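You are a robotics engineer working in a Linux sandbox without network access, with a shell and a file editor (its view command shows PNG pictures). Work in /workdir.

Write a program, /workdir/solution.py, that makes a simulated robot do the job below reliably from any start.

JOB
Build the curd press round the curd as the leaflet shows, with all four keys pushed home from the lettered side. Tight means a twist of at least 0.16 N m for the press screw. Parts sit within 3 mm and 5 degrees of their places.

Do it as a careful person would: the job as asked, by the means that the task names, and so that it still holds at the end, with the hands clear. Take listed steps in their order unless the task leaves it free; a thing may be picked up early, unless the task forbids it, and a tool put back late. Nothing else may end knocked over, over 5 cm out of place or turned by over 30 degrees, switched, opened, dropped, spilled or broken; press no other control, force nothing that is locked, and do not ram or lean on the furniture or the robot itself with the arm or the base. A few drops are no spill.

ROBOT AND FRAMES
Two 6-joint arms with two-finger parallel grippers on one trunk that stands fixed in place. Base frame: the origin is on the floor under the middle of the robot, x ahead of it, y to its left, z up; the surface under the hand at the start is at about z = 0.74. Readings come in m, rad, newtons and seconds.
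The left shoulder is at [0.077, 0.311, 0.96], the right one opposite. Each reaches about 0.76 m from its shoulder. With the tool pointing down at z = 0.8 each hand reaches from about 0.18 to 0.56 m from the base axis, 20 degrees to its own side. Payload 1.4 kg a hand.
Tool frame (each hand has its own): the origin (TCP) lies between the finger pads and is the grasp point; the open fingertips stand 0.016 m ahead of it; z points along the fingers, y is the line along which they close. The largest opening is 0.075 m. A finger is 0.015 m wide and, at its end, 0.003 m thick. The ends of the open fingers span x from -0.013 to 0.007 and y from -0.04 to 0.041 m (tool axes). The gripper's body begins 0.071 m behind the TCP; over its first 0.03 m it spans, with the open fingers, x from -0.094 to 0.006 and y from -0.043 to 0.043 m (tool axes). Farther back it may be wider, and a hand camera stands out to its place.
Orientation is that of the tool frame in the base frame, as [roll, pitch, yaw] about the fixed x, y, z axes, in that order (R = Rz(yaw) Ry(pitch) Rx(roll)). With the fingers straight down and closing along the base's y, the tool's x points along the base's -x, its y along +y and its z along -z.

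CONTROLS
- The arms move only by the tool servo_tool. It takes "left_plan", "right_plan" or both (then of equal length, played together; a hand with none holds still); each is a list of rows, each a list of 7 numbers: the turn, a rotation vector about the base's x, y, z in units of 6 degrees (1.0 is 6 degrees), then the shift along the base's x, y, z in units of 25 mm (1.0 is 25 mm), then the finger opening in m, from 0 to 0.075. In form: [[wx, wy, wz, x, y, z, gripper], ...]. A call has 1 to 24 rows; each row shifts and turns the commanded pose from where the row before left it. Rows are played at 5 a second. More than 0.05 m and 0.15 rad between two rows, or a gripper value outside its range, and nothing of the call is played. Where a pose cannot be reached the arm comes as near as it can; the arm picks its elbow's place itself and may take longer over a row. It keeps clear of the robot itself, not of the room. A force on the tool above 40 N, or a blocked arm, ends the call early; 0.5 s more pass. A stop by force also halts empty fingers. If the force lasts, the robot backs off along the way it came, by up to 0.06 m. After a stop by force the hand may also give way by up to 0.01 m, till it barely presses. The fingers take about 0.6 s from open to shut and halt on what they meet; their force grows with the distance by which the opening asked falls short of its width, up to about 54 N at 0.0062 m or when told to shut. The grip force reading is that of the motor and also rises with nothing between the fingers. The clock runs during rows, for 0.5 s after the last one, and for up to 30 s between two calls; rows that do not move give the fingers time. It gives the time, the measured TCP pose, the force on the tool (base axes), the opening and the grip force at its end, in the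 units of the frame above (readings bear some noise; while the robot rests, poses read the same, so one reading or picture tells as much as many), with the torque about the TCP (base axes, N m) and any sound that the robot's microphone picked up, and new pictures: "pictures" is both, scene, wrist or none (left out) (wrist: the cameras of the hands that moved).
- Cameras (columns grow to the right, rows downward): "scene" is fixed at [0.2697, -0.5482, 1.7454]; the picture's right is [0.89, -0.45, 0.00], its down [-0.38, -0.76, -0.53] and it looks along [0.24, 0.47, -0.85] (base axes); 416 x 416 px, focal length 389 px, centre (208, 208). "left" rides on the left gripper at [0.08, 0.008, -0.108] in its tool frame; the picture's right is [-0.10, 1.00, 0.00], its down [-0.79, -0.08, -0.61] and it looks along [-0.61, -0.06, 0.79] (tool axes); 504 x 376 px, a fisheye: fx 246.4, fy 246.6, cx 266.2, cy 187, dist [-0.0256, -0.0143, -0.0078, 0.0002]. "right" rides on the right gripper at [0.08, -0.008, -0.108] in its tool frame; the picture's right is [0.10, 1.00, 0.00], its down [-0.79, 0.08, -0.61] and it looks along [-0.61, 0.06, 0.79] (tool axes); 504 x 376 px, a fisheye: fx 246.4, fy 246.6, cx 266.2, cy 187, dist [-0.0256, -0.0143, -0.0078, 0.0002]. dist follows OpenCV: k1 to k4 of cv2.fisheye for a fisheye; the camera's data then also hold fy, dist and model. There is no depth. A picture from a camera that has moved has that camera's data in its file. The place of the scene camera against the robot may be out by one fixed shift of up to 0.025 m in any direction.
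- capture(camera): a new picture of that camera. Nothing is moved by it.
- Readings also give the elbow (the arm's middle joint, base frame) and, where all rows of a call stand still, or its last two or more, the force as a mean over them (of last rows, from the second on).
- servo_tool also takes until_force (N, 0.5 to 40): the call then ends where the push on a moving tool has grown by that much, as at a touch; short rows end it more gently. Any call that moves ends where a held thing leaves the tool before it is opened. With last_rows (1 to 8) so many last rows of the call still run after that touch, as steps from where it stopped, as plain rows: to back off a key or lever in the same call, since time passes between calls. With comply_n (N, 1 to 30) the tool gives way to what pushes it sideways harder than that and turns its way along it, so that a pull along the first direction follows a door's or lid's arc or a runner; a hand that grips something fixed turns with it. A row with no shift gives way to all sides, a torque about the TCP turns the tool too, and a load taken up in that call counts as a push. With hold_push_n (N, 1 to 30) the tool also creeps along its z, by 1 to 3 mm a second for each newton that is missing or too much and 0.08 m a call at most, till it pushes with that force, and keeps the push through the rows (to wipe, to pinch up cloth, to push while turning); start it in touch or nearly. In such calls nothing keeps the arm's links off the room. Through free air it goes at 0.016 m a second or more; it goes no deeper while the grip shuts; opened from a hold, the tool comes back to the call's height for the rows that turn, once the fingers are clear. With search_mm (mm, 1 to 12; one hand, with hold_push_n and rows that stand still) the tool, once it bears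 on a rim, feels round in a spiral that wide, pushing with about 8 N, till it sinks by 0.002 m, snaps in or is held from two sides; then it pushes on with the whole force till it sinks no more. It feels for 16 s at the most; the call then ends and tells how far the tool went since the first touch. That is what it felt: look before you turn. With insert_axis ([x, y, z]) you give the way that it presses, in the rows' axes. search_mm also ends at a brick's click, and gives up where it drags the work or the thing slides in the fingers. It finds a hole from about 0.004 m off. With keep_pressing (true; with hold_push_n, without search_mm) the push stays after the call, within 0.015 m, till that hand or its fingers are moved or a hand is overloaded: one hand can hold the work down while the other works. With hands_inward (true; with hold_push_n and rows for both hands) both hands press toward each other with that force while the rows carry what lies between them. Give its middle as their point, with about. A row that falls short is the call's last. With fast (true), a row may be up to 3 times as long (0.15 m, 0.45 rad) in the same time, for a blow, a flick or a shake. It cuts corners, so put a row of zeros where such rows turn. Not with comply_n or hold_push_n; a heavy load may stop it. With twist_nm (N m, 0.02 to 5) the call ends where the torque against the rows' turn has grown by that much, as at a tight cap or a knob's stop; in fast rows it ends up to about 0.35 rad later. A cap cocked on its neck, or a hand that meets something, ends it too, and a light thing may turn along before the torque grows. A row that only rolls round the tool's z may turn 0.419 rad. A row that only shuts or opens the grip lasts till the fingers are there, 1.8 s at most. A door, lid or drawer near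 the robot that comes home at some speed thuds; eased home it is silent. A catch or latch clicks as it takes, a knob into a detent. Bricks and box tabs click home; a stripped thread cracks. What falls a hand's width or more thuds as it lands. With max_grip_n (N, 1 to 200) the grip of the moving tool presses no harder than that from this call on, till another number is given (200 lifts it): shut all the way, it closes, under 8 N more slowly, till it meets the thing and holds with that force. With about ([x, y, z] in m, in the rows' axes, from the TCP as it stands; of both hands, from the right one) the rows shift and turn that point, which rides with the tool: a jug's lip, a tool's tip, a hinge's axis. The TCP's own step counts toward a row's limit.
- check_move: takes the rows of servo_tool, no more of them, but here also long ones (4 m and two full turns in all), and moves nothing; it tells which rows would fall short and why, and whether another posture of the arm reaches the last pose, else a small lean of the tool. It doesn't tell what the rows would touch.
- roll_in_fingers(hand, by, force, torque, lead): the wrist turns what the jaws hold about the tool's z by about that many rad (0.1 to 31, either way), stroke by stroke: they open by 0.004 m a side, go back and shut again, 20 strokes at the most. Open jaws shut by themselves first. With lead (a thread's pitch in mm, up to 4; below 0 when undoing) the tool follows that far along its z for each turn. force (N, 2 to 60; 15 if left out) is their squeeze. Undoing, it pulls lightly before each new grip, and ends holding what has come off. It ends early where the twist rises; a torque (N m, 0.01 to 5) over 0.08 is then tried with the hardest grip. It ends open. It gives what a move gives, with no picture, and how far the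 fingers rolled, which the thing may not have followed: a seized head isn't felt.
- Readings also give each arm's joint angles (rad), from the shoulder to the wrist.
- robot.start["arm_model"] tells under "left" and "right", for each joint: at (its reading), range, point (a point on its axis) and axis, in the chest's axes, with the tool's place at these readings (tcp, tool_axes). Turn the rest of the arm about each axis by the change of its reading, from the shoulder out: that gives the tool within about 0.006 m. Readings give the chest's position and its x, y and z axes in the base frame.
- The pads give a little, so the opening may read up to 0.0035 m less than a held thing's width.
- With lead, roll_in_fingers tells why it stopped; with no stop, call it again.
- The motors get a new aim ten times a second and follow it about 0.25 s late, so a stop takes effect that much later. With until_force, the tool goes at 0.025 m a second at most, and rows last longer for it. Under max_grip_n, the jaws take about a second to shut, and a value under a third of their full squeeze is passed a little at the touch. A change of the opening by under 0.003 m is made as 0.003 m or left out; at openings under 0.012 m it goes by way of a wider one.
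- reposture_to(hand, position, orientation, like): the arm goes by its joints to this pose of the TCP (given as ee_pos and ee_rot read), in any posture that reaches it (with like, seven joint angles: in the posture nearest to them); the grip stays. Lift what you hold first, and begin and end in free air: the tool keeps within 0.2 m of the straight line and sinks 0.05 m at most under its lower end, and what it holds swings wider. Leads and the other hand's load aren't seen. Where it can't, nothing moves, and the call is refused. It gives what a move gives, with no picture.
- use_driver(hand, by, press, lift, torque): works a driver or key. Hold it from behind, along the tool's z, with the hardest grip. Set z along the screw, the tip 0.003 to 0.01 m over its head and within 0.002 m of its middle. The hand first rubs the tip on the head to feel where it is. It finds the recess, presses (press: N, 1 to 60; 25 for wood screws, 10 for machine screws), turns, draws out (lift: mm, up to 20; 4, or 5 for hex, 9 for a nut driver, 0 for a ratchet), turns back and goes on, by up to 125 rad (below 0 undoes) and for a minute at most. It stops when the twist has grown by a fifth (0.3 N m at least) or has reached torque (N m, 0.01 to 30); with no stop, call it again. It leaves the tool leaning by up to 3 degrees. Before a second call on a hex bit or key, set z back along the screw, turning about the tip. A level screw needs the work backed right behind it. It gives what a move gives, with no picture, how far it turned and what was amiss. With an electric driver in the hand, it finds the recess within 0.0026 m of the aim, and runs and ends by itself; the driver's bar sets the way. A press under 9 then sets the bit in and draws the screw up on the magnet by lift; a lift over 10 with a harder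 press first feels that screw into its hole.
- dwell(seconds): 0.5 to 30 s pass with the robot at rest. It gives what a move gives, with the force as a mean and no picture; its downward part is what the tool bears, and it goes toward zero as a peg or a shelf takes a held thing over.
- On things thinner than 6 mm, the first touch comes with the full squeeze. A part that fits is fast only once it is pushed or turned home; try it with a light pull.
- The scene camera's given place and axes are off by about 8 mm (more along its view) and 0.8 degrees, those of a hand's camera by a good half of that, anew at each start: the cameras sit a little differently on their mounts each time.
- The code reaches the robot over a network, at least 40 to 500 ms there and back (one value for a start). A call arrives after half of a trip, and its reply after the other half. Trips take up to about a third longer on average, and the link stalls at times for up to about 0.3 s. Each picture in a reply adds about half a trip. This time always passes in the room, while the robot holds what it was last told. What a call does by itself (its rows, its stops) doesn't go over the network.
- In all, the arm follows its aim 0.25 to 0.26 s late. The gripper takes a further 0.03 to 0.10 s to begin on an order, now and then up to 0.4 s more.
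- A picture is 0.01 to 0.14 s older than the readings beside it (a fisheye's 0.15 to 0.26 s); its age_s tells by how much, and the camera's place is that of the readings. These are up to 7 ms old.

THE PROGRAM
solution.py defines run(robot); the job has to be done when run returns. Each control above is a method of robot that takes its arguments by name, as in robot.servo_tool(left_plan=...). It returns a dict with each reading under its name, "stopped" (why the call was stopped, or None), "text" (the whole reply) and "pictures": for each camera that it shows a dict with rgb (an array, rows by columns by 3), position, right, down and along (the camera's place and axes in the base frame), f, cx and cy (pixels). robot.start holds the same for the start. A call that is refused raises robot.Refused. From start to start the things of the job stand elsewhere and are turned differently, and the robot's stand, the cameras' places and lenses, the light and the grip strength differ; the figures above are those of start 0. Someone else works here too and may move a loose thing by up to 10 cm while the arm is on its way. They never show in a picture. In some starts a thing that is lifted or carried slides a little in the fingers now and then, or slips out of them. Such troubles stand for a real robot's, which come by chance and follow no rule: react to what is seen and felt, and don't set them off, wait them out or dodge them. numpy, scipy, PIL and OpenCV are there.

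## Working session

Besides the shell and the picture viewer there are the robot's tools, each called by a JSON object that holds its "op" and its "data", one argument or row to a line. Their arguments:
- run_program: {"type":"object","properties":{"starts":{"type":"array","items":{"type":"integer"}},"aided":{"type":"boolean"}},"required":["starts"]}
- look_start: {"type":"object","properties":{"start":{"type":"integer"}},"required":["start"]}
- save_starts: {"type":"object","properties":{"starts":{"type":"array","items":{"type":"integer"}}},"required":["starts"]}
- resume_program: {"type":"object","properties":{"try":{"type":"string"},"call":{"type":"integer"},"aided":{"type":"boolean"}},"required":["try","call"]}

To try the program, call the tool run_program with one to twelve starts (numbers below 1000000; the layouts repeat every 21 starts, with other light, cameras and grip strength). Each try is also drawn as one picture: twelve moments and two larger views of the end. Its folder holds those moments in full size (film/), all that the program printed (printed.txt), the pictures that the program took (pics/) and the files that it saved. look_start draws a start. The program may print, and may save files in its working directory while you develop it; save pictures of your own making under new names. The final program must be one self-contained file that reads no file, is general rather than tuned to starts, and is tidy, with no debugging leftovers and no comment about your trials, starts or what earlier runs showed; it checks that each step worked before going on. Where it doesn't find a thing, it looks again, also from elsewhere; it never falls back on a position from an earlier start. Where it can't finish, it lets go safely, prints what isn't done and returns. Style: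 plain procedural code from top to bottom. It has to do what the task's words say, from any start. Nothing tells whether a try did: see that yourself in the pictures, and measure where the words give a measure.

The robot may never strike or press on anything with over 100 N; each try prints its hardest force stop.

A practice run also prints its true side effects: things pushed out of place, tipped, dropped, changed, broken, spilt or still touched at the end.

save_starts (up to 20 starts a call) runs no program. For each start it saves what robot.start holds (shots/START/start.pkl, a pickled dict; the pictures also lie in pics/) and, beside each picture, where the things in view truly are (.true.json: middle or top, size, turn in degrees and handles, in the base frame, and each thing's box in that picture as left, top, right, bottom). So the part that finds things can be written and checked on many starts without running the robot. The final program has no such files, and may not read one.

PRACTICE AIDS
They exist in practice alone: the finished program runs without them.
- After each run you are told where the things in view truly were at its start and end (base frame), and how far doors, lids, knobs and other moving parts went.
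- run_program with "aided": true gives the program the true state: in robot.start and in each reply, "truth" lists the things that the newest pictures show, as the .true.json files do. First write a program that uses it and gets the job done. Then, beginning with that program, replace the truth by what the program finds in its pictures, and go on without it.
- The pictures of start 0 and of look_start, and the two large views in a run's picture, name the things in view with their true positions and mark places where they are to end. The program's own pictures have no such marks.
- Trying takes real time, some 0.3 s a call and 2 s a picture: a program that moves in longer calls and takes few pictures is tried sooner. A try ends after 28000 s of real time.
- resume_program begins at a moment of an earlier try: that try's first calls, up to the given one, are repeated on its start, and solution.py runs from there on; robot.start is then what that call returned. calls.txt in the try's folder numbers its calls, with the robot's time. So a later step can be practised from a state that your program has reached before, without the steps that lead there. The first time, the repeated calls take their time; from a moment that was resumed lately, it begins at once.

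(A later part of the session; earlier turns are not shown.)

```bash
cd /workdir && cat src/d_vision.py src/e_hand.py src/f_state.py
```

```text
# ---------------------------------------------------------------- pictures

MIX = np.array([[0.35, 0.45, 0.2], [0.9, -0.9, 0], [0.3, 0.3, -0.6]], np.float32)


def bulge(view, angle):
    k, square = view.dist, np.minimum(angle, 1.3) ** 2
    return 1 + square * (k[0] + square * (k[1] + square * (k[2] + square * k[3])))


def pixels(view, points):
    """Where points, given in the camera's frame, lie in the picture."""
    x, y, z = points[..., 0], points[..., 1], points[..., 2]
    r = np.hypot(x, y) + 1e-12
    angle = np.arctan2(r, z)
    scale = angle * bulge(view, angle) / r
    return np.stack([x * scale, y * scale], -1) * view.focal + view.centre


def rays(view, uv):
    """Unit directions, in the camera's frame, of places in the picture."""
    xy = (np.asarray(uv, float) - view.centre) / view.focal
    r = np.hypot(xy[..., 0], xy[..., 1]) + 1e-12
    angle = r
    for _ in range(6):
        angle = r / bulge(view, angle)
    return np.concatenate([xy * (np.sin(angle) / r)[..., None], np.cos(angle)[..., None]], -1)


def sample(image, uv):
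    uv = np.asarray(uv, np.float32)
    flat = uv.reshape(-1, 2)
    padded = np.zeros((len(flat) // 256 + 1, 256, 2), np.float32)
    padded.reshape(-1, 2)[:len(flat)] = flat
    values = cv2.remap(image, padded, None, cv2.INTER_LINEAR)
    return values.reshape(-1, *image.shape[2:])[:len(flat)].reshape(*uv.shape[:-1], *image.shape[2:])


def make_view(picture):
    """A picture with its camera's data and its gradients of brightness and colour."""
    rgb = np.asarray(picture["rgb"], np.float32)
    axes = np.column_stack([picture["right"], picture["down"], picture["along"]])
    view = SimpleNamespace(
        rgb=np.asarray(picture["rgb"], np.uint8), dist=picture.get("dist"),
        focal=np.array([picture["f"], picture.get("fy", picture["f"])]), centre=np.array([picture["cx"], picture["cy"]]) - 0.5,
        pose=frame(picture["position"], Rotation.from_matrix(axes).as_matrix()))
    soft = cv2.GaussianBlur(rgb, (0, 0), 0.7)
    channels = cv2.transform(soft, MIX)
    level = cv2.GaussianBlur(channels[..., 0], (0, 0), 2.0)[..., None] + 40
    du, dv = (cv2.resize(cv2.Scharr(channels, -1, *order, scale=1 / 32) / level, None, fx=2, fy=2, interpolation=cv2.INTER_CUBIC)
              for order in ((1, 0), (0, 1)))
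    view.slopes = cv2.merge([cv2.transform(product, np.ones((1, 3))) for product in (du * du, du * dv, dv * dv)])
    view.clear = np.zeros(rgb.shape[:2], np.uint8)
    view.clear[3:-3, 3:-3] = 1
    v, u = np.indices(rgb.shape[:2])
    view.clear[np.hypot(u - view.centre[0], v - view.centre[1]) > 250] = 0
    return view


def is_clear(view, uv):
    return sample(view.clear, uv) > 0


def edge_strength(view, uv, normals):
    """How sharply the picture changes across the normals at uv, less its change along the edge."""
    uu, mixed, vv = np.moveaxis(sample(view.slopes, 2 * uv + 0.5), -1, 0)
    nu, nv = normals[..., 0].astype(np.float32), normals[..., 1].astype(np.float32)
    across = uu * nu ** 2 + mixed * (2 * nu * nv) + vv * nv ** 2
    return np.sqrt(np.maximum(3 * across - 2 * (uu + vv), 0))


# ---------------------------------------------------------------- fitting a shape to a picture

EDGE_FLOOR = 0.025
EDGE_ERROR = 0.3 * MM


def hidden_by(boxes, eye, points, margin):
    """Which points the boxes, grown by margin, hide from the eye (or each from its own eye); all in one frame."""
    steps = (1 / (points - eye + 1e-12)).astype(np.float32).T
    low, high = ((side[..., None] - np.atleast_2d(eye).T).astype(np.float32) for side in (boxes[:, 0] - margin, boxes[:, 1] + margin))
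    enter, leave = 0.0, 1.0
    for axis in range(3):
        a, b = low[:, axis] * steps[axis], high[:, axis] * steps[axis]
        enter, leave = np.maximum(enter, np.minimum(a, b)), np.minimum(leave, np.maximum(a, b))
    return (enter < leave).any(0)


def rounded(eye, points, tangents, weights, bevels):
    """Where edges show to the eye if they are rounded off; bevels lead from the middle of the rounding to the sharp edge."""
    core, outward = points - bevels, unit(bevels)
    rim = unit(np.cross(tangents, core - eye))
    facing = (rim * outward).sum(1, keepdims=True)
    contour = (np.abs(facing) > 0.63) | ~bevels.any(1, keepdims=True)
    return core + norm(bevels)[:, None] / 2 ** 0.5 * np.where(contour, rim * np.sign(facing), outward), tangents, weights * np.where(contour[:, 0], 1, 0.15)


def outline(view, form, T, others=(), margin=1.0 * MM):
    """The edge points of form at T that view can see: points and tangents in form's frame, and weights."""
    eye = carry(inv(T), view.pose[:3, 3])
    pieces = [(form.points, form.tangents, form.weights, form.bevels)]
    for x, y, radius, bottom, top in form.tubes:
        bearing = np.arctan2(eye[1] - y, eye[0] - x)
        spread = np.arccos(min(1.0, radius / np.hypot(eye[0] - x, eye[1] - y)))
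        n = max(2, round((top - bottom) / (2 * MM)))
        for a in (bearing - spread, bearing + spread):
            flank = [[x + radius * np.cos(a), y + radius * np.sin(a), bottom + (top - bottom) * (i + 0.5) / n] for i in range(n)]
            pieces.append((flank, [Z * (top - bottom) / n] * n, np.ones(n), np.zeros((n, 3))))
    points, tangents, weights, bevels = map(np.concatenate, zip(*pieces))
    seen = np.flatnonzero(is_clear(view, pixels(view, carry(inv(view.pose) @ T, points))))
    seen = seen[~hidden_by(form.boxes, eye, points[seen], -0.1 * MM)]
    for other, place in others:
        into = inv(place) @ T
        bounds = np.array([[other.low, other.high]])
        near = seen[hidden_by(bounds, carry(into, eye), carry(into, points[seen]), margin)]
        if len(near):
            seen = np.setdiff1d(seen, near[hidden_by(other.boxes, carry(into, eye), carry(into, points[near]), margin)])
    edges = points[seen], tangents[seen], weights[seen]
    return rounded(eye, *edges, bevels[seen]) if bevels.any() else edges


def drawn(view, T, points, tangents):
    """Pixels, unit normals and lengths in pixels of edge pieces."""
    into = inv(view.pose) @ T
    uv = pixels(view, carry(into, points))
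    along = pixels(view, carry(into, points + tangents * 0.1)) - uv
    length = np.hypot(along[:, 0], along[:, 1]) + 1e-9
    return uv, np.column_stack([-along[:, 1], along[:, 0]]) / length[:, None], length * 10


def edge_peaks(view, uv, normals, reach):
    """Offsets and merits of the picture's edges along each normal, within reach pixels."""
    step = 0.5 if reach < 5 else 1.0
    offsets = np.arange(-reach - step, reach + 1.5 * step, step)
    offsets = offsets.astype(np.float32)
    places = np.stack([uv[:, a, None].astype(np.float32) + offsets * normals[:, a, None].astype(np.float32) for a in (0, 1)], -1)
    s = edge_strength(view, places, normals[:, None])
    before, middle, after = s[:, :-2], s[:, 1:-1], s[:, 2:]
    peak = (middle > before) & (middle >= after) & is_clear(view, places[:, 1:-1])
    fine = np.clip((before - after) / np.minimum(2 * (before - 2 * middle + after), -1e-9), -0.5, 0.5)
    return offsets[1:-1] + fine * step, peak * middle ** 2 / (middle ** 2 + EDGE_FLOOR ** 2) * np.sqrt(0.3 + np.minimum(middle / 0.15, 0.7))


def jacobian(view, T, points, normals):
    """How far each edge point moves along its normal for a nudge of T."""
    arms = points @ T[:3, :3].T
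    seen = carry(inv(view.pose), arms + T[:3, 3])
    uv = pixels(view, seen)
    pull = np.column_stack([((pixels(view, seen + 1e-5 * axis) - uv) * normals).sum(1) for axis in view.pose[:3, :3]]) / 1e-5
    return np.column_stack([np.cross(arms, pull), pull])


def firmness(turns, shifts, axes=None):
    """The information matrix of a pose known within turns (degrees) and shifts (mm) along the axes."""
    R = np.kron(np.eye(2), np.eye(3) if axes is None else axes[:3, :3])
    return R @ np.diag(np.r_[np.ones(3) * turns * DEG, np.ones(3) * shifts * MM] ** -2) @ R.T


def match(view, form, T, others=()):
    """The share of the visible outline that lies on edges of the picture, and its length in pixels."""
    points, tangents, weights = outline(view, form, T, others)
    if len(points) < 4:
        return 0.0, 0.0
    uv, normals, length = drawn(view, T, points, tangents)
    offsets, merit = edge_peaks(view, uv, normals, 2)
    weights = weights * length
    return float((merit * np.exp(-offsets ** 2 / 2)).max(1) @ weights / weights.sum()), float(weights.sum())


def fit(view, form, T, known, others=(), blurs=(4, 2.5, 1.5, 1.0, 0.7), prior=None):
    """Move form from T till its outline lies on the picture's edges; known tells how firm the prior pose is.

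    Each edge as a whole may lie a little off the shape's, so a long edge counts for little more than a short one.
    """
    prior = T if prior is None else prior
    info = known
    for blur in blurs:
        points, tangents, weights = outline(view, form, T, others)
        if len(points) < 6:
            break
        uv, normals, length = drawn(view, T, points, tangents)
        offsets, merit = edge_peaks(view, uv, normals, int(np.ceil(2.5 * blur)))
        J = jacobian(view, T, points, normals)
        edge = np.r_[0, np.cumsum(norm(np.diff(points, axis=0) - tangents[:-1]) > 0.4 * norm(tangents[:-1]))]
        members = (edge == np.arange(edge[-1] + 1)[:, None]).astype(float)
        trueness = ((EDGE_ERROR * view.focal[0] / norm(carry(T, points[members.argmax(1)]) - view.pose[:3, 3])) ** 2 + 0.03) ** -1
        weights = weights * np.minimum(length, 4) / 8 / max(0.4, 0.5 * blur) ** 2
        off, move = gap(prior, T), np.zeros(6)
        for _ in range(5):
            rest = offsets - (J @ move).astype(np.float32)[:, None]
            share = merit * np.exp(-np.minimum(rest ** 2 / (2 * blur ** 2), 30))
            share /= share.sum(1, keepdims=True) + 0.15
            rows, misses = np.column_stack([J, np.ones(len(J))]) * (weights * share.sum(1))[:, None], weights * (share * offsets).sum(1)
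            sums = members @ rows
            absorbed = sums[:, :6].T / (sums[:, 6] + trueness)
            info = known + J.T @ rows[:, :6] - absorbed @ sums[:, :6]
            move = np.linalg.solve(info, J.T @ misses - absorbed @ (members @ misses) - known @ off)
        T = nudged(T, move)
    score, length = match(view, form, T, others)
    off = gap(prior, T)
    return SimpleNamespace(pose=T, score=score, length=length, info=info, strain=float(off @ known @ off))


def slides(view, form, T, reach, others=(), count=3):
    """The few shifts of form across the line of sight, within reach pixels, that best match the picture."""
    points, tangents, weights = outline(view, form, T, others)
    if len(points) < 6:
        return [T]
    some = slice(None, None, max(1, len(points) // 150))
    uv, normals, length = drawn(view, T, points[some], tangents[some])
    steps = np.arange(-reach, reach + 1, 1.5)
    grid = np.stack(np.meshgrid(steps, steps), -1)
    places = uv.astype(np.float32) + grid[:, :, None].astype(np.float32)
    s = edge_strength(view, places, normals)
    merit = np.where(is_clear(view, places), s / (s + 2 * EDGE_FLOOR), 0.2) @ (weights[some] * length)
    merit = merit.astype(np.float32)
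    peaks = np.argwhere(merit >= cv2.dilate(merit, np.ones((3, 3))))
    peaks = sorted(peaks, key=lambda p: -merit[tuple(p)])[:count]
    middle = carry(inv(view.pose) @ T, points.mean(0))
    at = pixels(view, middle)
    return [shifted(T, view.pose[:3, :3] @ (rays(view, at + grid[tuple(p)]) * norm(middle) - middle)) for p in peaks]


def locate(view, form, T, known, others=(), reach=12):
    """fit, begun at several places round T; the best of them."""
    blurs = (3, 2, 1.5) if reach < 20 else (6, 4.5, 3, 2, 1.5)
    fits = [fit(view, form, start, known, others, blurs, T) for start in slides(view, form, T, reach, others)]
    return fit(view, form, max(fits, key=lambda f: f.score - 0.004 * f.strain).pose, known, others, (1.0, 0.7), T)


# ---------------------------------------------------------------- the gripper in its own camera

FINGER_OUTLINES = np.array([
    [[-48, 1.0, -41], [-40.9, 1.7, -26.2], [-6.3, 0.1, 14.2], [7.5, 0.2, 16.3], [7.8, 2.0, 15.5], [8.0, 6.3, -12.7], [8.7, 23.2, -54.2], [8.3, 23.7, -62]],
    [[-46.7, 1.9, -32.4], [-28, 1.0, -10.3], [-9.7, 0.0, 11.8], [7.5, 0.2, 16.3], [7.8, 2.0, 15.5], [8.1, 6.7, -12.9], [8.1, 22.3, -50.1], [5.1, 24.4, -64.8]]])


def finger_outlines(arm):
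    """The two fingers' outlines, as their camera sees them, in mm in the tool's frame."""
    return [(line + [0, arm.width / MM / 2, 0]) * [1, s * arm.side, 1] for line, s in zip(FINGER_OUTLINES, BOTH)]


def mask_gripper(view, arm):
    def trace(line):
        points = np.concatenate([np.linspace(a, b, 5) for a, b in zip(line, line[1:])])
        return np.round(pixels(view, carry(inv(arm.camera.local), points * MM))).astype(np.int32)

    covered = np.zeros_like(view.clear)
    for line in finger_outlines(arm):
        cv2.fillPoly(covered, [trace(np.vstack([line, line[-1] - 15 * Z, line[0] - 15 * Z]))], 1)
    rail = trace(np.array([[6, y, -62] for y in (-200, -50, 0, 50, 200)]))
    cv2.fillPoly(covered, [np.vstack([rail, [[600, 500], [-100, 500]]]).astype(np.int32)], 1)
    view.clear[cv2.dilate(covered, cv2.getStructuringElement(cv2.MORPH_ELLIPSE, (7, 7))) > 0] = 0


# ---------------------------------------------------------------- what is known: a tree of poses and their joint covariance

SKEW = 1.5 * DEG
WOBBLE = 0.35 * DEG


class Node(SimpleNamespace):
    """A pose in the tree; it equals only itself."""
    __eq__, __hash__ = object.__eq__, object.__hash__


def spread(turns, shifts, axes=np.eye(3)):
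    """The covariance of a pose known within turns (degrees) and shifts (mm) along the axes."""
    R = np.kron(np.eye(2), axes[:3, :3])
    return R @ np.diag(np.r_[np.ones(3) * turns * DEG, np.ones(3) * shifts * MM] ** 2) @ R.T


def add_node(parent, local, covariance, **more):
    first = len(job.covariance)
    job.covariance = np.pad(job.covariance, (0, len(covariance)))
    job.covariance[first:, first:] = covariance
    job.nodes.append(Node(parent=parent, local=local, slot=slice(first, len(job.covariance)), errors=None, **more))
    return job.nodes[-1]


def add_arm(name):
    """An arm hangs on a shoulder and carries a camera; each of its joints reads off by a fixed and a changing angle."""
    side = SIDE[name]
    shoulder = add_node(None, frame([0.06, 0.3 * side, 0.96], rx(0.3 * DEG * side) @ ry(-0.7 * DEG)), spread(0.5, 3))
    arm = add_node(shoulder, None, np.diag(np.repeat([SKEW, WOBBLE], 6) ** 2), name=name, side=side, held=None, view=None,
                   command=None, opening=WIDE, read=np.zeros(6), play=np.zeros(6))
    arm.errors = np.zeros(12)
    arm.camera = add_node(arm, nominal_mount(side), spread(0.5, 4.5))
    return arm


def attach(thing, parent, local, covariance):
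    """Forget all that was known of where a thing is, and put it anew on a parent (None: the room)."""
    job.covariance[thing.slot] = job.covariance[:, thing.slot] = 0
    job.covariance[thing.slot, thing.slot] = covariance
    thing.parent, thing.local = parent, local


def loosen(thing, covariance):
    job.covariance[thing.slot, thing.slot] += covariance


def true_joints(arm, q):
    return q + arm.errors[:6] + arm.errors[6:]


def pose_of(node):
    if node is None:
        return np.eye(4)
    return pose_of(node.parent) @ (node.local if node.errors is None else chain(node.side, true_joints(node, node.q))[2])


def lever(offset):
    """What a nudge of a rigid body amounts to at a point that lies off its origin."""
    M = np.eye(6)
    M[3:, :3] = np.cross(np.eye(3), offset).T
    return M


def joint_jacobian(side, q):
    axes, points, T = chain(side, q)
    return np.swapaxes(np.concatenate([axes, np.cross(axes, T[..., None, :3, 3] - points)], -1), -1, -2)


def sensitivity(node, point):
    """How each unknown nudges a node, taken at a point that rides with it."""
    J = np.zeros((6, len(job.covariance)))
    while node is not None:
        own = lever(point - pose_of(node)[:3, 3]) @ np.kron(np.eye(2), pose_of(node.parent)[:3, :3])
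        J[:, node.slot] = own if node.errors is None else np.tile(own @ joint_jacobian(node.side, true_joints(node, node.q)), 2)
        node = node.parent
    return J


def relation(node, other, point=None):
    """The sensitivity and the covariance of a node's pose relative to another."""
    point = pose_of(node)[:3, 3] if point is None else point
    H = sensitivity(node, point) - sensitivity(other, point)
    return H, H @ job.covariance @ H.T


def learn(H, before, off, after):
    """Take in that a relation, known within before, has turned out to be off by off, within after."""
    gain = job.covariance @ H.T @ np.linalg.inv(before)
    job.covariance -= gain @ (before - after) @ gain.T
    job.covariance = (job.covariance + job.covariance.T) / 2
    change = gain @ off
    for node in job.nodes:
        if node.errors is not None:
            node.errors = node.errors + change[node.slot]
        elif node.local is not None:
            node.local = nudged(node.local, change[node.slot])


def age_wobble(arm):
    """What was learnt of the changing part of an arm's errors fades as its posture changes."""
    keep = np.exp(-0.5 * (norm(arm.q - arm.q_seen) / 0.8) ** 2 - 0.008 * (norm(arm.q - arm.q_seen) > 0.002))
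    rows = np.arange(arm.slot.start + 6, arm.slot.stop)
    arm.errors[6:] *= keep
    job.covariance[rows] *= keep
    job.covariance[:, rows] *= keep
    job.covariance[rows, rows] += (1 - keep ** 2) * WOBBLE ** 2
    arm.q_seen = arm.q


def take_readings(reply):
    """The joints' angles are what the motors read, less backlash and flexing. An arm without a command is commanded to where it is."""
    for arm in job.arms:
        tool = frame(reply[arm.name + "_ee_pos"], Rotation.from_euler("xyz", reply[arm.name + "_ee_rot"]).as_matrix())
        read = joints_for(arm.side, shifted(tool, -np.array([0.06, 0.3 * arm.side, 0.96])))
        if np.isnan(read).any():
            read = np.delete(reply[arm.name + "_joint angles"], 2)
        if arm.command is None:
            arm.command, arm.slack = read, np.zeros(6)
        arm.play = np.where(np.abs(read - arm.read) < 0.01, np.clip(arm.play + (read - arm.read) / 0.001, -1, 1), arm.slack)
        arm.read, arm.q = read, read - arm.play * JOINT_BACKLASH - (arm.command - read) * JOINT_FLEX
        arm.width = reply[arm.name + "_gripper_width"]


# ---------------------------------------------------------------- seeing things

def take_view(arm, picture):
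    age_wobble(arm)
    arm.view = make_view(picture)
    other = other_arm(arm)
    arm.view.camera, arm.view.screens = arm.camera, arm_solids(other, other.q, other.width)
    mask_gripper(arm.view, arm)


def edges_only(points, tangents, weights):
    return SimpleNamespace(points=points, tangents=tangents, weights=weights, bevels=0 * points, boxes=np.zeros((0, 2, 3)), tubes=[])


def find_camera(arm, picture):
    """Learn how the camera sits on the gripper from the outline of the fingers."""
    fingers = shape([block(1, 1, -200, -199)], lines=[pair for line in finger_outlines(arm) for pair in zip(line, line[1:])])
    view, tool = make_view(picture), pose_of(arm)
    view.pose = pose_of(arm.camera)
    H, before = relation(arm, arm.camera)
    before += spread(0.4, [0.3, 0.3, 0.6], tool)
    found = locate(view, fingers, tool, np.linalg.inv(before), reach=24)
    learn(H, before, gap(tool, found.pose), np.linalg.inv(found.info))


def is_known(node):
    return node is None or node in job.arms or (node.local is not None and is_known(node.parent))


def known_things():
    return [thing for thing in job.things if is_known(thing)]


def in_the_way(thing, view):
    """The other things, with their poses, that may hide a part of this one."""
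    points = carry(pose_of(thing), thing.form.points[::max(1, len(thing.form.points) // 80)])
    others = [(other.form, pose_of(other)) for other in known_things() if other is not thing] + view.screens
    return [(form, T) for form, T in others
            if hidden_by(np.array([[form.low, form.high]]), carry(inv(T), view.pose[:3, 3]), carry(inv(T), points), 8 * MM).any()]


def expectation(view, thing, point):
    """The relation of a thing to a camera, with what no picture can tell added to its covariance."""
    H, covariance = relation(thing, view.camera, point)
    sight = point - view.pose[:3, 3]
    covariance += spread(0.15, 0.1 + 0.7 * norm(sight))
    covariance[3:, 3:] += np.outer(sight, sight) * 0.003 ** 2
    return H, covariance


def doubt_in_pixels(view, covariance, T, point):
    """How far a point that rides with a pose may be from where it is expected in a picture."""
    sight = point - view.pose[:3, 3]
    across = (np.eye(3) - np.outer(unit(sight), unit(sight))) @ lever(point - T[:3, 3])[3:]
    return np.sqrt(np.linalg.eigvalsh(across @ covariance @ across.T)[-1]) / norm(sight) * view.focal[0]


def get_bearings(view):
    """Learn roughly where a camera is from all the things at rest that it sees, taken as one."""
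    view.pose = pose_of(view.camera)
    seen = []
    for thing in known_things():
        T = pose_of(thing)
        if thing.parent not in job.arms and is_clear(view, pixels(view, carry(inv(view.pose) @ T, thing.form.points[::5]))).any():
            points, tangents, weights = outline(view, thing.form, T, in_the_way(thing, view))
            seen.append((weights @ drawn(view, T, points, tangents)[2], thing, carry(T, points), tangents @ T[:3, :3].T, weights))
    if sum(item[0] for item in seen) < 150:
        return
    anchor = max(seen, key=lambda item: item[0])[1]
    points, tangents, weights = (np.concatenate([item[i] for item in seen]) for i in (2, 3, 4))
    T, thin = frame(points.mean(0)), len(points) // 700 + 1
    H, before = expectation(view, anchor, T[:3, 3])
    doubt = doubt_in_pixels(view, before, T, T[:3, 3])
    if doubt > 1.5:
        scene = edges_only(points[::thin] - T[:3, 3], tangents[::thin] * thin, weights[::thin])
        found = locate(view, scene, T, np.linalg.inv(before), reach=min(30, 6 + 3 * doubt))
        if found.score > 0.3:
            seen_to = np.linalg.inv(np.linalg.inv(found.info - np.linalg.inv(before) + firmness(30, 300)) + spread(0.3, 0.8))
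            after = np.linalg.inv(np.linalg.inv(before) + seen_to)
            learn(H, before, gap(T, found.pose), after)


def sighting(view, thing):
    """Fit a thing in a picture, near where it is believed to be."""
    view.pose, T = pose_of(view.camera), pose_of(thing)
    H, before = expectation(view, thing, T[:3, 3])
    doubt = doubt_in_pixels(view, before, T, carry(T, middle_of(thing.form)))
    others = in_the_way(thing, view)
    if doubt > 2:
        found = locate(view, thing.form, T, np.linalg.inv(before), others, min(30, 3 + 2 * doubt))
    else:
        found = fit(view, thing.form, T, np.linalg.inv(before), others, (3, 2, 1.5, 1.0, 0.7))
    found.lesson = H, before, gap(T, found.pose), np.linalg.inv(found.info)
    return found
```

```bash
cd /workdir && cat src/g_find.py src/h_room.py
```

```text
# ---------------------------------------------------------------- finding things

# Each colour in log(red / green), log(green / blue) and log brightness: its mean, its scatter, and how the first two go with the third.
COLOURS = {
    "pale": ((0.15, 0.32, 5.11), (0.045, 0.07, 0.28), (-0.22, -0.35)),
    "oak": ((0.32, 0.56, 4.69), (0.065, 0.11, 0.45), (-0.26, -0.24)),
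    "walnut": ((0.45, 0.45, 4.13), (0.11, 0.12, 0.5), (-0.14, -0.09)),
    "white": ((0.05, 0.12, 5.25), (0.04, 0.05, 0.26), (-0.1, -0.26)),
    "red": ((0.82, 0.29, 4.31), (0.16, 0.11, 0.4), (-0.22, -0.18)),
    "blue": ((-0.2, -0.16, 4.62), (0.14, 0.11, 0.4), (-0.06, 0.05)),
    "brass": ((0.3, 1.1, 4.52), (0.09, 0.22, 0.4), (-0.29, -0.42)),
    "black": ((0.09, 0.13, 3.9), (0.07, 0.09, 0.45), (0.0, -0.05)),
    "green": ((-0.21, 0.18, 5.02), (0.07, 0.06, 0.4), (0.15, -0.15))}
PASSES_FOR = {"pale": {"oak": 0.4, "white": 0.8}, "oak": {"pale": 0.5, "walnut": 0.4}, "walnut": {"oak": 0.25, "red": 0.2}, "white": {"pale": 0.1}}


def likeness(rgb, colour):
    """How much pixels look like a colour, from 0 to 1."""
    logs = np.log(np.asarray(rgb, np.float32) + 12)
    a, b, bright = logs[..., 0] - logs[..., 1], logs[..., 1] - logs[..., 2], logs.mean(-1)
    odds = {}
    for name, (mean, scatter, slope) in COLOURS.items():
        c = bright - mean[2]
        square = ((a - mean[0] - slope[0] * c) / scatter[0]) ** 2 + ((b - mean[1] - slope[1] * c) / scatter[1]) ** 2 + (c / scatter[2]) ** 2
        odds[name] = (1 + square / 12) ** -7.5 / float(np.prod(scatter)) ** 0.5
    return sum(odds[name] * share for name, share in {colour: 1.0, **PASSES_FOR.get(colour, {})}.items()) / sum(odds.values())


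def colour_match(view, thing, T):
    """How well the colour of a thing shows on its visible faces."""
    skin = thing.form.skin[::max(1, len(thing.form.skin) // 400)]
    if thing in job.trays:
        rim = thing.kind.form.points[thing.kind.form.points[:, 2] > -0.1 * MM]
        inner, outer = (pixels(view, carry(inv(view.pose) @ T, rim * scale)) for scale in (0.95, 1.09))
        both = is_clear(view, inner) & is_clear(view, outer)
        return float(np.mean(likeness(sample(view.rgb, inner), "pale") * likeness(sample(view.rgb, outer), "green") * both) / max(both.mean(), 0.1))
    skin = skin[skin[:, 2] > 46 * MM] if thing.form is SCREW else skin
    for form, place in [(thing.form, T)] + in_the_way(thing, view):
        skin = skin[~hidden_by(form.boxes, carry(inv(place), view.pose[:3, 3]), carry(inv(place) @ T, skin), 0)]
    uv = pixels(view, carry(inv(view.pose) @ T, skin))
    uv = uv[is_clear(view, uv)]
    return float(likeness(sample(view.rgb, uv), thing.kind.colour).mean()) if len(uv) else 0.0


def silhouette(form, R, level):
    """Points round the outline, seen from above, of what reaches up to level, from the shape's middle; and their outward directions."""
    area = np.zeros((1000, 1000), np.uint8)
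    boxes = (corners_of(form.boxes) - middle_of(form)) @ R.T
    for corners in boxes[boxes[..., 2].max(1) - boxes[..., 2].min() >= level * MM]:
        cv2.fillConvexPoly(area, cv2.convexHull(np.round(corners[:, :2] * 2000 + 500).astype(np.int32)), 1)
    ring = max(cv2.findContours(area, cv2.RETR_EXTERNAL, cv2.CHAIN_APPROX_NONE)[0], key=len)[:, 0]
    along = np.roll(ring, -3, 0) - np.roll(ring, 3, 0)
    some = np.linspace(0, len(ring), 36, endpoint=False).astype(int) + len(ring) // 72
    return (ring[some] - 500) / 2000, np.arctan2(along[some, 0], -along[some, 1])


def accounted_for(view):
    """Where a picture shows the room beyond the table, or parts that are already known."""
    covered = np.zeros_like(view.clear)
    green = cv2.morphologyEx((likeness(view.rgb, "green") > 0.7).astype(np.uint8), cv2.MORPH_OPEN, np.ones((5, 5)))
    patches = [p for p in cv2.findContours(green, cv2.RETR_EXTERNAL, cv2.CHAIN_APPROX_SIMPLE)[0] if cv2.contourArea(p) > 2500]
    if patches:
        table = cv2.fillConvexPoly(covered.copy(), cv2.convexHull(np.vstack(patches)), 1)
        covered = 1 - cv2.dilate(table, np.ones((25, 25)))
    for thing in known_things():
        if thing not in job.trays:
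            for box in thing.form.boxes:
                points = carry(inv(view.pose) @ pose_of(thing), np.stack(np.meshgrid(*np.linspace(*box, 3).T), -1).reshape(-1, 3))
                if points[:, 2].min() > 0:
                    cv2.fillConvexPoly(covered, cv2.convexHull(np.round(pixels(view, points)).astype(np.int32)), 1)
    return covered


def top_view(view, plane, cell, colour):
    """For a grid of points on a level: how much an edge shows there in each of twelve directions, and how much a colour."""
    uv = pixels(view, carry(inv(view.pose), plane))
    clear = (cv2.erode(is_clear(view, uv).astype(np.uint8), np.ones((3, 3))) > 0) & (sample(view.taken, uv) == 0)
    rgb = sample(cv2.GaussianBlur(view.rgb, (0, 0), max(0.5, 0.3 * cell / MM)), uv).astype(np.float32)
    channels = cv2.transform(rgb, MIX)
    channels /= cv2.GaussianBlur(channels[..., 0], (0, 0), 2.0)[..., None] + 40
    du, dv = (cv2.Scharr(channels, -1, *order, scale=1 / 32) for order in ((1, 0), (0, 1)))
    cosine, sine = (du * du - dv * dv).sum(-1), (2 * du * dv).sum(-1)
    strength = np.hypot(cosine, sine) + (0.6 * EDGE_FLOOR) ** 2
    edges = [np.maximum(cosine * float(np.cos(2 * a)) + sine * float(np.sin(2 * a)), 0) / strength for a in np.arange(12) * np.pi / 12]
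    return [np.where(clear, cv2.blur(edge ** 3, (3, 3)), 0.2) for edge in edges], np.where(clear, likeness(rgb, colour), 0.3)


def guesses(view, kind, R, levels, period, region, count):
    """The places within region where a top view of the picture looks most like a kind of part lying as R."""
    size = norm(kind.form.high - kind.form.low)
    cell = float(np.clip(size / 60, 1.5 * MM, 5 * MM))
    rim = int(size / 2 / cell) + 4
    xs, ys = (np.arange(a - rim * cell, b + rim * cell, cell) for a, b in zip(*region))
    yaws = np.arange(0, period, np.clip(4 * cell / size / DEG, 3, 10)) * DEG
    merit = np.zeros((len(yaws), (len(ys) - 2 * rim) // 2, (len(xs) - 2 * rim) // 2), np.float32)

    def at(image, offset):
        j, i = rim + np.round(offset).astype(int)
        return image[i::2, j::2][:merit.shape[1], :merit.shape[2]]

    for level in levels:
        plane = np.stack(np.broadcast_arrays(xs[None], ys[:, None], (TABLE + TRAY) / 2 + level * MM), -1)
        edges, colour = top_view(view, plane, cell, kind.colour)
        points, outward = silhouette(kind.form, R, level)
        for total, yaw in zip(merit, yaws):
            for point, a in zip(points @ rz(yaw)[:2, :2].T / cell, outward + yaw):
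                step = 2 * np.array([np.cos(a), np.sin(a)])
                total += at(edges[round(a / np.pi * 12) % 12], point) + 0.6 * at(colour, point - step) - 0.4 * at(colour, point + step)
    found = []
    for _ in range(count):
        k, i, j = np.unravel_index(merit.argmax(), merit.shape)
        point = plane[rim + 2 * i, rim + 2 * j]
        sight = point - view.pose[:3, 3]
        point = point + sight / sight[2] * (ground(point[None])[0] - (TABLE + TRAY) / 2) * (size < 0.28)
        found.append((merit[k, i, j] / len(levels), frame(point, rz(yaws[k]) @ R) @ frame(-middle_of(kind.form))))
        merit[np.abs(wrap(yaws - yaws[k], period * DEG)) < 20 * DEG, max(0, i - 2):i + 3, max(0, j - 2):j + 3] = 0
    return found


def ground(points):
    """The height of the table or tray under points."""
    height = np.full(len(points), TABLE)
    for tray in job.trays:
        if tray.local is not None:
            height[(np.abs(carry(inv(tray.local), points))[:, :2] <= tray.form.high[:2]).all(1)] = TRAY
    return height


def settled(thing, T):
    """The pose in which a thing comes to rest from T, and how closely that is known."""
    form = thing.form
    if thing in job.trays or form is BASE:
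        return frame([*T[:2, 3], TABLE + 45 * MM if form is BASE else TRAY], rz(yaw_of(T))), (0.2, 0.5)
    body = np.vstack([form.points, form.skin])
    centre = -8 * MM * Y if "key" in thing.name else 44 * MM * Z if form is SCREW else middle_of(form)
    for _ in range(3):
        points = carry(T, body)
        need = ground(points) - points[:, 2]
        arms = (points - carry(T, centre))[need > need.max() - 20 * MM]
        need = need[need > need.max() - 20 * MM]
        some = slice(None, None, max(1, len(need) // 250))
        tilt_x, tilt_y, rise = linprog([0, 0, 1], -np.column_stack([arms[:, 1], -arms[:, 0], np.ones(len(arms))])[some], -need[some],
                                       bounds=[(-0.12, 0.12)] * 2 + [(None, None)]).x
        T = shifted(pivot(carry(T, centre), [tilt_x, tilt_y, 0]) @ T, rise * Z)
        if np.hypot(tilt_x, tilt_y) < 0.01:
            break
    heights = ground(np.vstack([carry(T, body) + 3 * MM * way for way in (X, -X, Y, -Y)]))
    return T, (5, 2.5) if np.ptp(heights) > 0 or form is SCREW else (1.5, 0.7) if "key" in thing.name else (0.4, 0.5)


def lay(thing, T, yaw_doubt=4, place_doubt=5):
    """Believe that a thing lies at rest about at T. The pad is alike at both ends and all round: its top is taken to be toward the robot."""
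    if thing.form is PAD and abs(T[2, 2]) < 0.7:
        T = frame(carry(T, middle_of(PAD)), rz(np.arctan2(T[0, 2], -T[1, 2]) % np.pi - np.pi) @ ON_SIDE) @ frame(-middle_of(PAD))
    T, (tilt_doubt, height_doubt) = settled(thing, T)
    M = lever(T[:3, 3] - carry(T, middle_of(thing.form)))
    attach(thing, None, T, M @ spread([tilt_doubt, tilt_doubt, yaw_doubt], [place_doubt, place_doubt, height_doubt]) @ M.T)


def overlaps(thing, T):
    """Whether a thing at T would share its room with another part."""
    points = carry(T, thing.form.skin[::max(1, len(thing.form.skin) // 200)])
    return any(inside(carry(inv(pose_of(other)), points), other.form.boxes).mean() > 0.12
               for other in known_things() if other is not thing and other not in job.trays and other.form is not HOLDER)


def evidence(view, thing, found):
    """How well a fit bears out that the thing is there, from 0 to 1, and how much that counts."""
    whole = SimpleNamespace(**{**vars(view), "clear": np.ones_like(view.clear)})
    points, tangents, weights = outline(whole, thing.form, found.pose)
    if found.length < 25:
        return 0.0, 0.0
    share = found.length / max(found.length, weights @ drawn(view, found.pose, points, tangents)[2])
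    sharpness = min(1.0, 0.3 / norm(found.pose[:3, 3] - view.pose[:3, 3]))
    return found.score * min(1.0, 0.4 + colour_match(view, thing, found.pose)) - 0.003 * found.strain, (share * sharpness) ** 2


def verdict(marks):
    score, weight = np.array(marks).T
    return (score @ weight + 0.03) / (weight.sum() + 0.15)


def confirm(thing, views):
    """Whether the views show a thing about where it is believed to be; if so its pose is learnt, else forgotten."""
    thing.mark = verdict([evidence(view, thing, sighting(view, thing)) for view in views])
    if thing.mark < 0.33:
        thing.local = None
        return False
    for view in views:
        observe(view, thing)
    thing.lost = False
    return True


def find(thing, views, region, least=0.37, count=6):
    """Search the views for a thing within region; if it gets at least that mark, learn its pose."""
    options, parent, local, thing.local = [], thing.parent, thing.local, None
    for view in views:
        view.pose = pose_of(view.camera)
        view.taken = accounted_for(view)
        for rest in thing.kind.rests:
            options += [(merit, T, view) for merit, T in guesses(view, thing.kind, *rest, region, count)]
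    best, tried = (0.0, None), []
    for _, T, view in sorted(options, key=lambda o: -o[0]):
        if len(tried) >= 2 * count or any(norm(gap(T, U)[3:]) < 4 * MM and norm(gap(T, U)[:3]) < 6 * DEG for U in tried):
            continue
        lay(thing, T)
        if overlaps(thing, thing.local):
            continue
        tried.append(T)
        found = sighting(view, thing)
        marks = [evidence(view, thing, found)]
        if marks[0][0] < max(0.3, best[0] - 0.1):
            continue
        lay(thing, found.pose, 1.5, 1.5)
        marks += [evidence(other, thing, sighting(other, thing)) for other in views if other is not view]
        if verdict(marks) > best[0] and not overlaps(thing, thing.local):
            best = verdict(marks), thing.local
    thing.mark = best[0]
    if best[0] < least:
        attach(thing, parent, local, spread(2, 2))
        return False
    lay(thing, best[1], 2, 2)
    for view in views:
        observe(view, thing)
    thing.lost, thing.seat = False, None
    return True


def credible(found):
    return found.score > 0.45 and found.length > 30 and found.strain < 40


def observe(view, thing):
    """Learn from a picture where a thing is, if it shows about where it is believed to be."""
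    found = sighting(view, thing)
    if credible(found):
        learn(*found.lesson)


def keep_view(arm):
    """The arm's newest picture, with its camera's pose as an unknown of its own, so that it stays of use."""
    view, here = arm.view, pose_of(arm.camera)
    view.camera = add_node(None, here, np.zeros((6, 6)))
    copy = np.eye(len(job.covariance))
    copy[view.camera.slot] = sensitivity(arm.camera, here[:3, 3])
    job.covariance = copy @ job.covariance @ copy.T
    return view


def add_thing(name, side=0):
    job.things.append(add_node(None, None, np.zeros((6, 6)), name=name, kind=KINDS[name], form=KINDS[name].form, seat=None,
                               lost=True, side=side))
    return job.things[-1]


def find_tray(arm, tray, views):
    """Find a tray by its outline and its racked parts together, and then each of these parts in its rack."""
    racks = [(name, frame(np.array(place) * MM, R)) for name, place, R in RACKS[arm.name]]
    tray.form = laden(tray.kind.form, [(KINDS[name].form, T) for name, T in racks])
    found = find(tray, views[:1], side_region(arm, 0.3, 0.62, 0.15, 0.5))
    for view in views * found:
        get_bearings(view)
        observe(view, tray)
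    tray.form = tray.kind.form
    if found:
        parts = [add_thing(name, arm.side) for name, _ in racks]
        for part, (_, T) in zip(parts, racks):
            attach(part, tray, T, spread([0.6, 0.6, 0.8], [1.2, 1.2, 0.4]))
        for part in parts:
            confirm(part, views)
    return found


def side_region(arm, near=0.24, far=0.68, inner=0.0, outer=0.6):
    return (near, min(inner * arm.side, outer * arm.side)), (far, max(inner * arm.side, outer * arm.side))


def keyhole_signs(view, base):
    """For each keyhole that a picture could show, on either side: a vote for the base's lettered side being its -y, and its weight."""
    view.pose, T, votes = pose_of(view.camera), pose_of(base), []
    eye = carry(inv(T), view.pose[:3, 3])
    for end, side in itertools.product(BOTH, BOTH):
        hole = np.array([100 * end, 65 * side, -18.7]) * MM
        patch = hole + np.array([[[x + dx, 0, dz] for dx in (-2, 0, 2) for dz in (-2, 0, 2)] for x in (0, -11, 11)]) * MM
        uv = pixels(view, carry(inv(view.pose) @ T, patch))
        size = 9 * MM * side * unit(eye - hole)[1] / norm(eye - hole) * view.focal[0]
        hidden = any(hidden_by(form.boxes, carry(inv(U), view.pose[:3, 3]), carry(inv(U) @ T, hole[None]), 4 * MM)[0] for form, U in in_the_way(base, view))
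        if size > 2.5 and is_clear(view, uv).all() and not hidden:
            light = sample(view.rgb, uv).mean((1, 2)) + 3
            votes.append((-side * np.clip((0.85 - light[0] / light[1:].min()) / 0.15, -1, 1), size - 2))
    return votes


# ---------------------------------------------------------------- room to move

def solid(*blocks):
    return SimpleNamespace(boxes=np.array(blocks), low=np.min(blocks, (0, 1)), high=np.max(blocks, (0, 1)))


TRUNK = solid(block(280, 860, 800, 865, x=28), block(70, 70, 860, 1500, x=-30))
BEYOND_REACH = solid(*[block(400, 800, 740, top, x=near + 200, y=y) for near, top, y in ((690, 785, -400), (710, 835, -400), (740, 1000, -400), (760, 1000, 400))])
LINK = solid(block(300, 80, -40, 75, x=125))


def gripper_solid(opening):
    reach = opening / MM / 2
    return solid(*[block(8 - back, thick, top, bottom, x=(8 + back) / 2, y=s * (reach + thick / 2)) for s in BOTH
                   for back, thick, top, bottom in ((-16, 4, 2, 16), (-30, 7, -14, 2), (-50, 15, -35, -14), (-78, 24, -60, -35))],
                 block(106, 100, -101, -60, x=-41), block(76, 76, -275, -101, x=-44), block(115, 40, -150, -100, x=48))


def gripper_balls(opening):
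    """Balls, as x, y, z and radius in the tool's frame, that cover the gripper."""
    balls = [(x, s * (opening / MM / 2 + r), z, r) for s in BOTH
             for z, back, r in ((14.5, -8, 1.5), (8, -13, 2), (0, -20, 2.6), (-10, -28, 3.2), (-22, -38, 5), (-36, -54, 8), (-50, -70, 11.5))
             for x in np.linspace(back + r, 9 - r, 4)]
    balls += [(x, y, -76, 20) for x in (-78, -53, -28, -3) for y in (-34, 0, 34)]
    balls += [(-44, 0, -110, 48), (-44, 0, -160, 48), (87, 0, -117, 28), (55, 0, -128, 18), (25, 0, -135, 18)]
    return np.array(balls) * MM


def posture(arm, T):
    """The joint readings at which the tool truly is at T."""
    return joints_for(arm.side, inv(pose_of(arm.parent)) @ T) - true_joints(arm, 0)


def tool_at(arm, q):
    return pose_of(arm.parent) @ chain(arm.side, true_joints(arm, q))[2]


def arm_solids(arm, q, opening):
    axes, points, T = chain(arm.side, true_joints(arm, q))
    shoulder = pose_of(arm.parent)
    links = [(unit(b - a), a) for a, b in zip(points[1:3], points[2:4])]
    return [(gripper_solid(opening), shoulder @ T)] + [
        (LINK, shoulder @ frame(start, np.column_stack([way, axes[1], np.cross(way, axes[1])]))) for way, start in links]


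def other_arm(arm):
    return job.arms[arm is job.arms[0]]


def obstacles(*but):
    """The shapes and poses of all that the arms have to keep clear of, besides each other; a lost thing counts where it last was."""
    things = [(thing.form, pose_of(thing)) for thing in known_things() if thing not in but]
    cleats = [(solid(*CLEATS[hand]), tray.local) for hand, tray in zip(HANDS, job.trays) if tray.local is not None]
    return things + cleats + [(TRUNK, np.eye(4)), (BEYOND_REACH, np.eye(4))]


def box_distance(points, low, high):
    beyond = np.maximum(low.astype(np.float32) - points, points - high.astype(np.float32))
    outside = np.maximum(beyond, 0)
    return np.sqrt(np.einsum("ij,ij->i", outside, outside)) + np.minimum(np.maximum(np.maximum(beyond[:, 0], beyond[:, 1]), beyond[:, 2]), 0)


def clearance(centres, radii, solids, far=50 * MM, floor=TABLE):
    """For each set of balls, the least distance to the table and the solids, up to far."""
    flat = centres.reshape(-1, 3).astype(np.float32)
    radii = np.broadcast_to(radii, centres.shape[:-1]).ravel().astype(np.float32)
    room = np.minimum(flat[:, 2] - floor - radii, far)
    for form, T in solids:
        corners = carry(T, corners_of([np.array([form.low, form.high])])[0])
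        near = np.arange(len(flat))
        for axis in (2, 1, 0):
            near = near[np.abs(flat[near, axis] - corners[:, axis].mean()) < np.ptp(corners[:, axis]) / 2 + radii[near] + far]
        local = carry(inv(T), flat[near]).astype(np.float32)
        for box in form.boxes if len(near) else ():
            room[near] = np.minimum(room[near], box_distance(local, *box) - radii[near])
    return room.reshape(centres.shape[:-1]).min(-1, initial=far)


def arm_room(arm, q, opening, solids, load=(), floor=TABLE):
    """The clearance of an arm at each of the postures q; load are points that ride with the tool."""
    _, points, T = chain(arm.side, true_joints(arm, q))
    balls = np.vstack([gripper_balls(opening), np.pad(np.reshape(load, (-1, 3)), ((0, 0), (0, 1)))])
    links = [points[..., 2, :] + share * (points[..., 3, :] - points[..., 2, :]) for share in (0, 0.25, 0.5, 0.75, 1)]
    centres = np.concatenate([carry(T, balls[:, :3]), np.stack(links, -2)], -2)
    return clearance(carry(pose_of(arm.parent), centres), np.r_[balls[:, 3], [55 * MM] * 5], solids, floor=floor)


def load_of(arm):
    if arm.held is None:
        return ()
    return carry(arm.held.local, arm.held.form.points[::max(1, len(arm.held.form.points) // 150)])


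def raised(arm, q, height, inward):
    """A posture with the tool higher up and nearer the shoulder, leaning outward as far as that takes."""
    T = tool_at(arm, q)
    across = unit(np.cross(T[:3, 3] - pose_of(arm.parent)[:3, 3], Z))
    options = posture(arm, nudged(T, np.array([[*across * lean, *(np.cross(across, Z) * inward + height * Z)] for lean in np.arange(0, 1, 0.1)])))
    possible = (leeway(options) > min(0.05, leeway(q)) - 1e-6) & (np.abs(options - q).max(1) < 1.5)
    return options[possible.argmax()] if possible.any() else q - [0, height / 0.4, 0, 0, 0, 0]


def arch(start, over_start, over_goal, goal):
    t = np.linspace(0, 1, 16 + int(np.abs(goal - start) @ [25, 25, 20, 10, 10, 8]))[:, None]
    s = 1 - t
    return s ** 5 * start + (5 * s ** 4 * t + 10 * s ** 3 * t ** 2) * over_start + (10 * s ** 2 * t ** 3 + 5 * s * t ** 4) * over_goal + t ** 5 * goal


def route(arm, goal, opening):
    """Postures that lead clear of everything to the posture goal, arching as high as needed; None if there are none."""
    other, load, ends = other_arm(arm), load_of(arm), np.array([arm.q, goal])
    hazards = [(obstacles(arm.held), 20 * MM), (arm_solids(other, other.q, other.width), 30 * MM)]
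    rooms = [arm_room(arm, ends, opening, solids, load) for solids, _ in hazards]
    lifts = np.array([(0, 0), (30, 0), (60, 0), (100, 0), (70, 60), (150, 0), (140, 100), (220, 0), (200, 160)]) * MM
    overs = [[raised(arm, q, *lift) for lift in lifts] for q in ends]
    best = -7 * MM, None
    for i, j in sorted(itertools.product(range(len(lifts)), repeat=2), key=lambda pair: pair[0] ** 2 + pair[1] ** 2):
        path = arch(arm.q, overs[0][i], overs[1][j], goal)
        if leeway(path).min() < min(0.03, leeway(ends).min()) - 0.01:
            continue
        away = norm(tool_at(arm, path)[:, None, :3, 3] - tool_at(arm, ends)[:, :3, 3])
        spare = min((arm_room(arm, path, opening, solids, load) - np.minimum(wanted, (room - 1 * MM + 0.15 * away).min(1))).min()
                    for (solids, wanted), room in zip(hazards, rooms))
        best = max(best, (spare, path), key=lambda pair: pair[0])
        if spare >= -1e-6:
            break
    return best[1]
```

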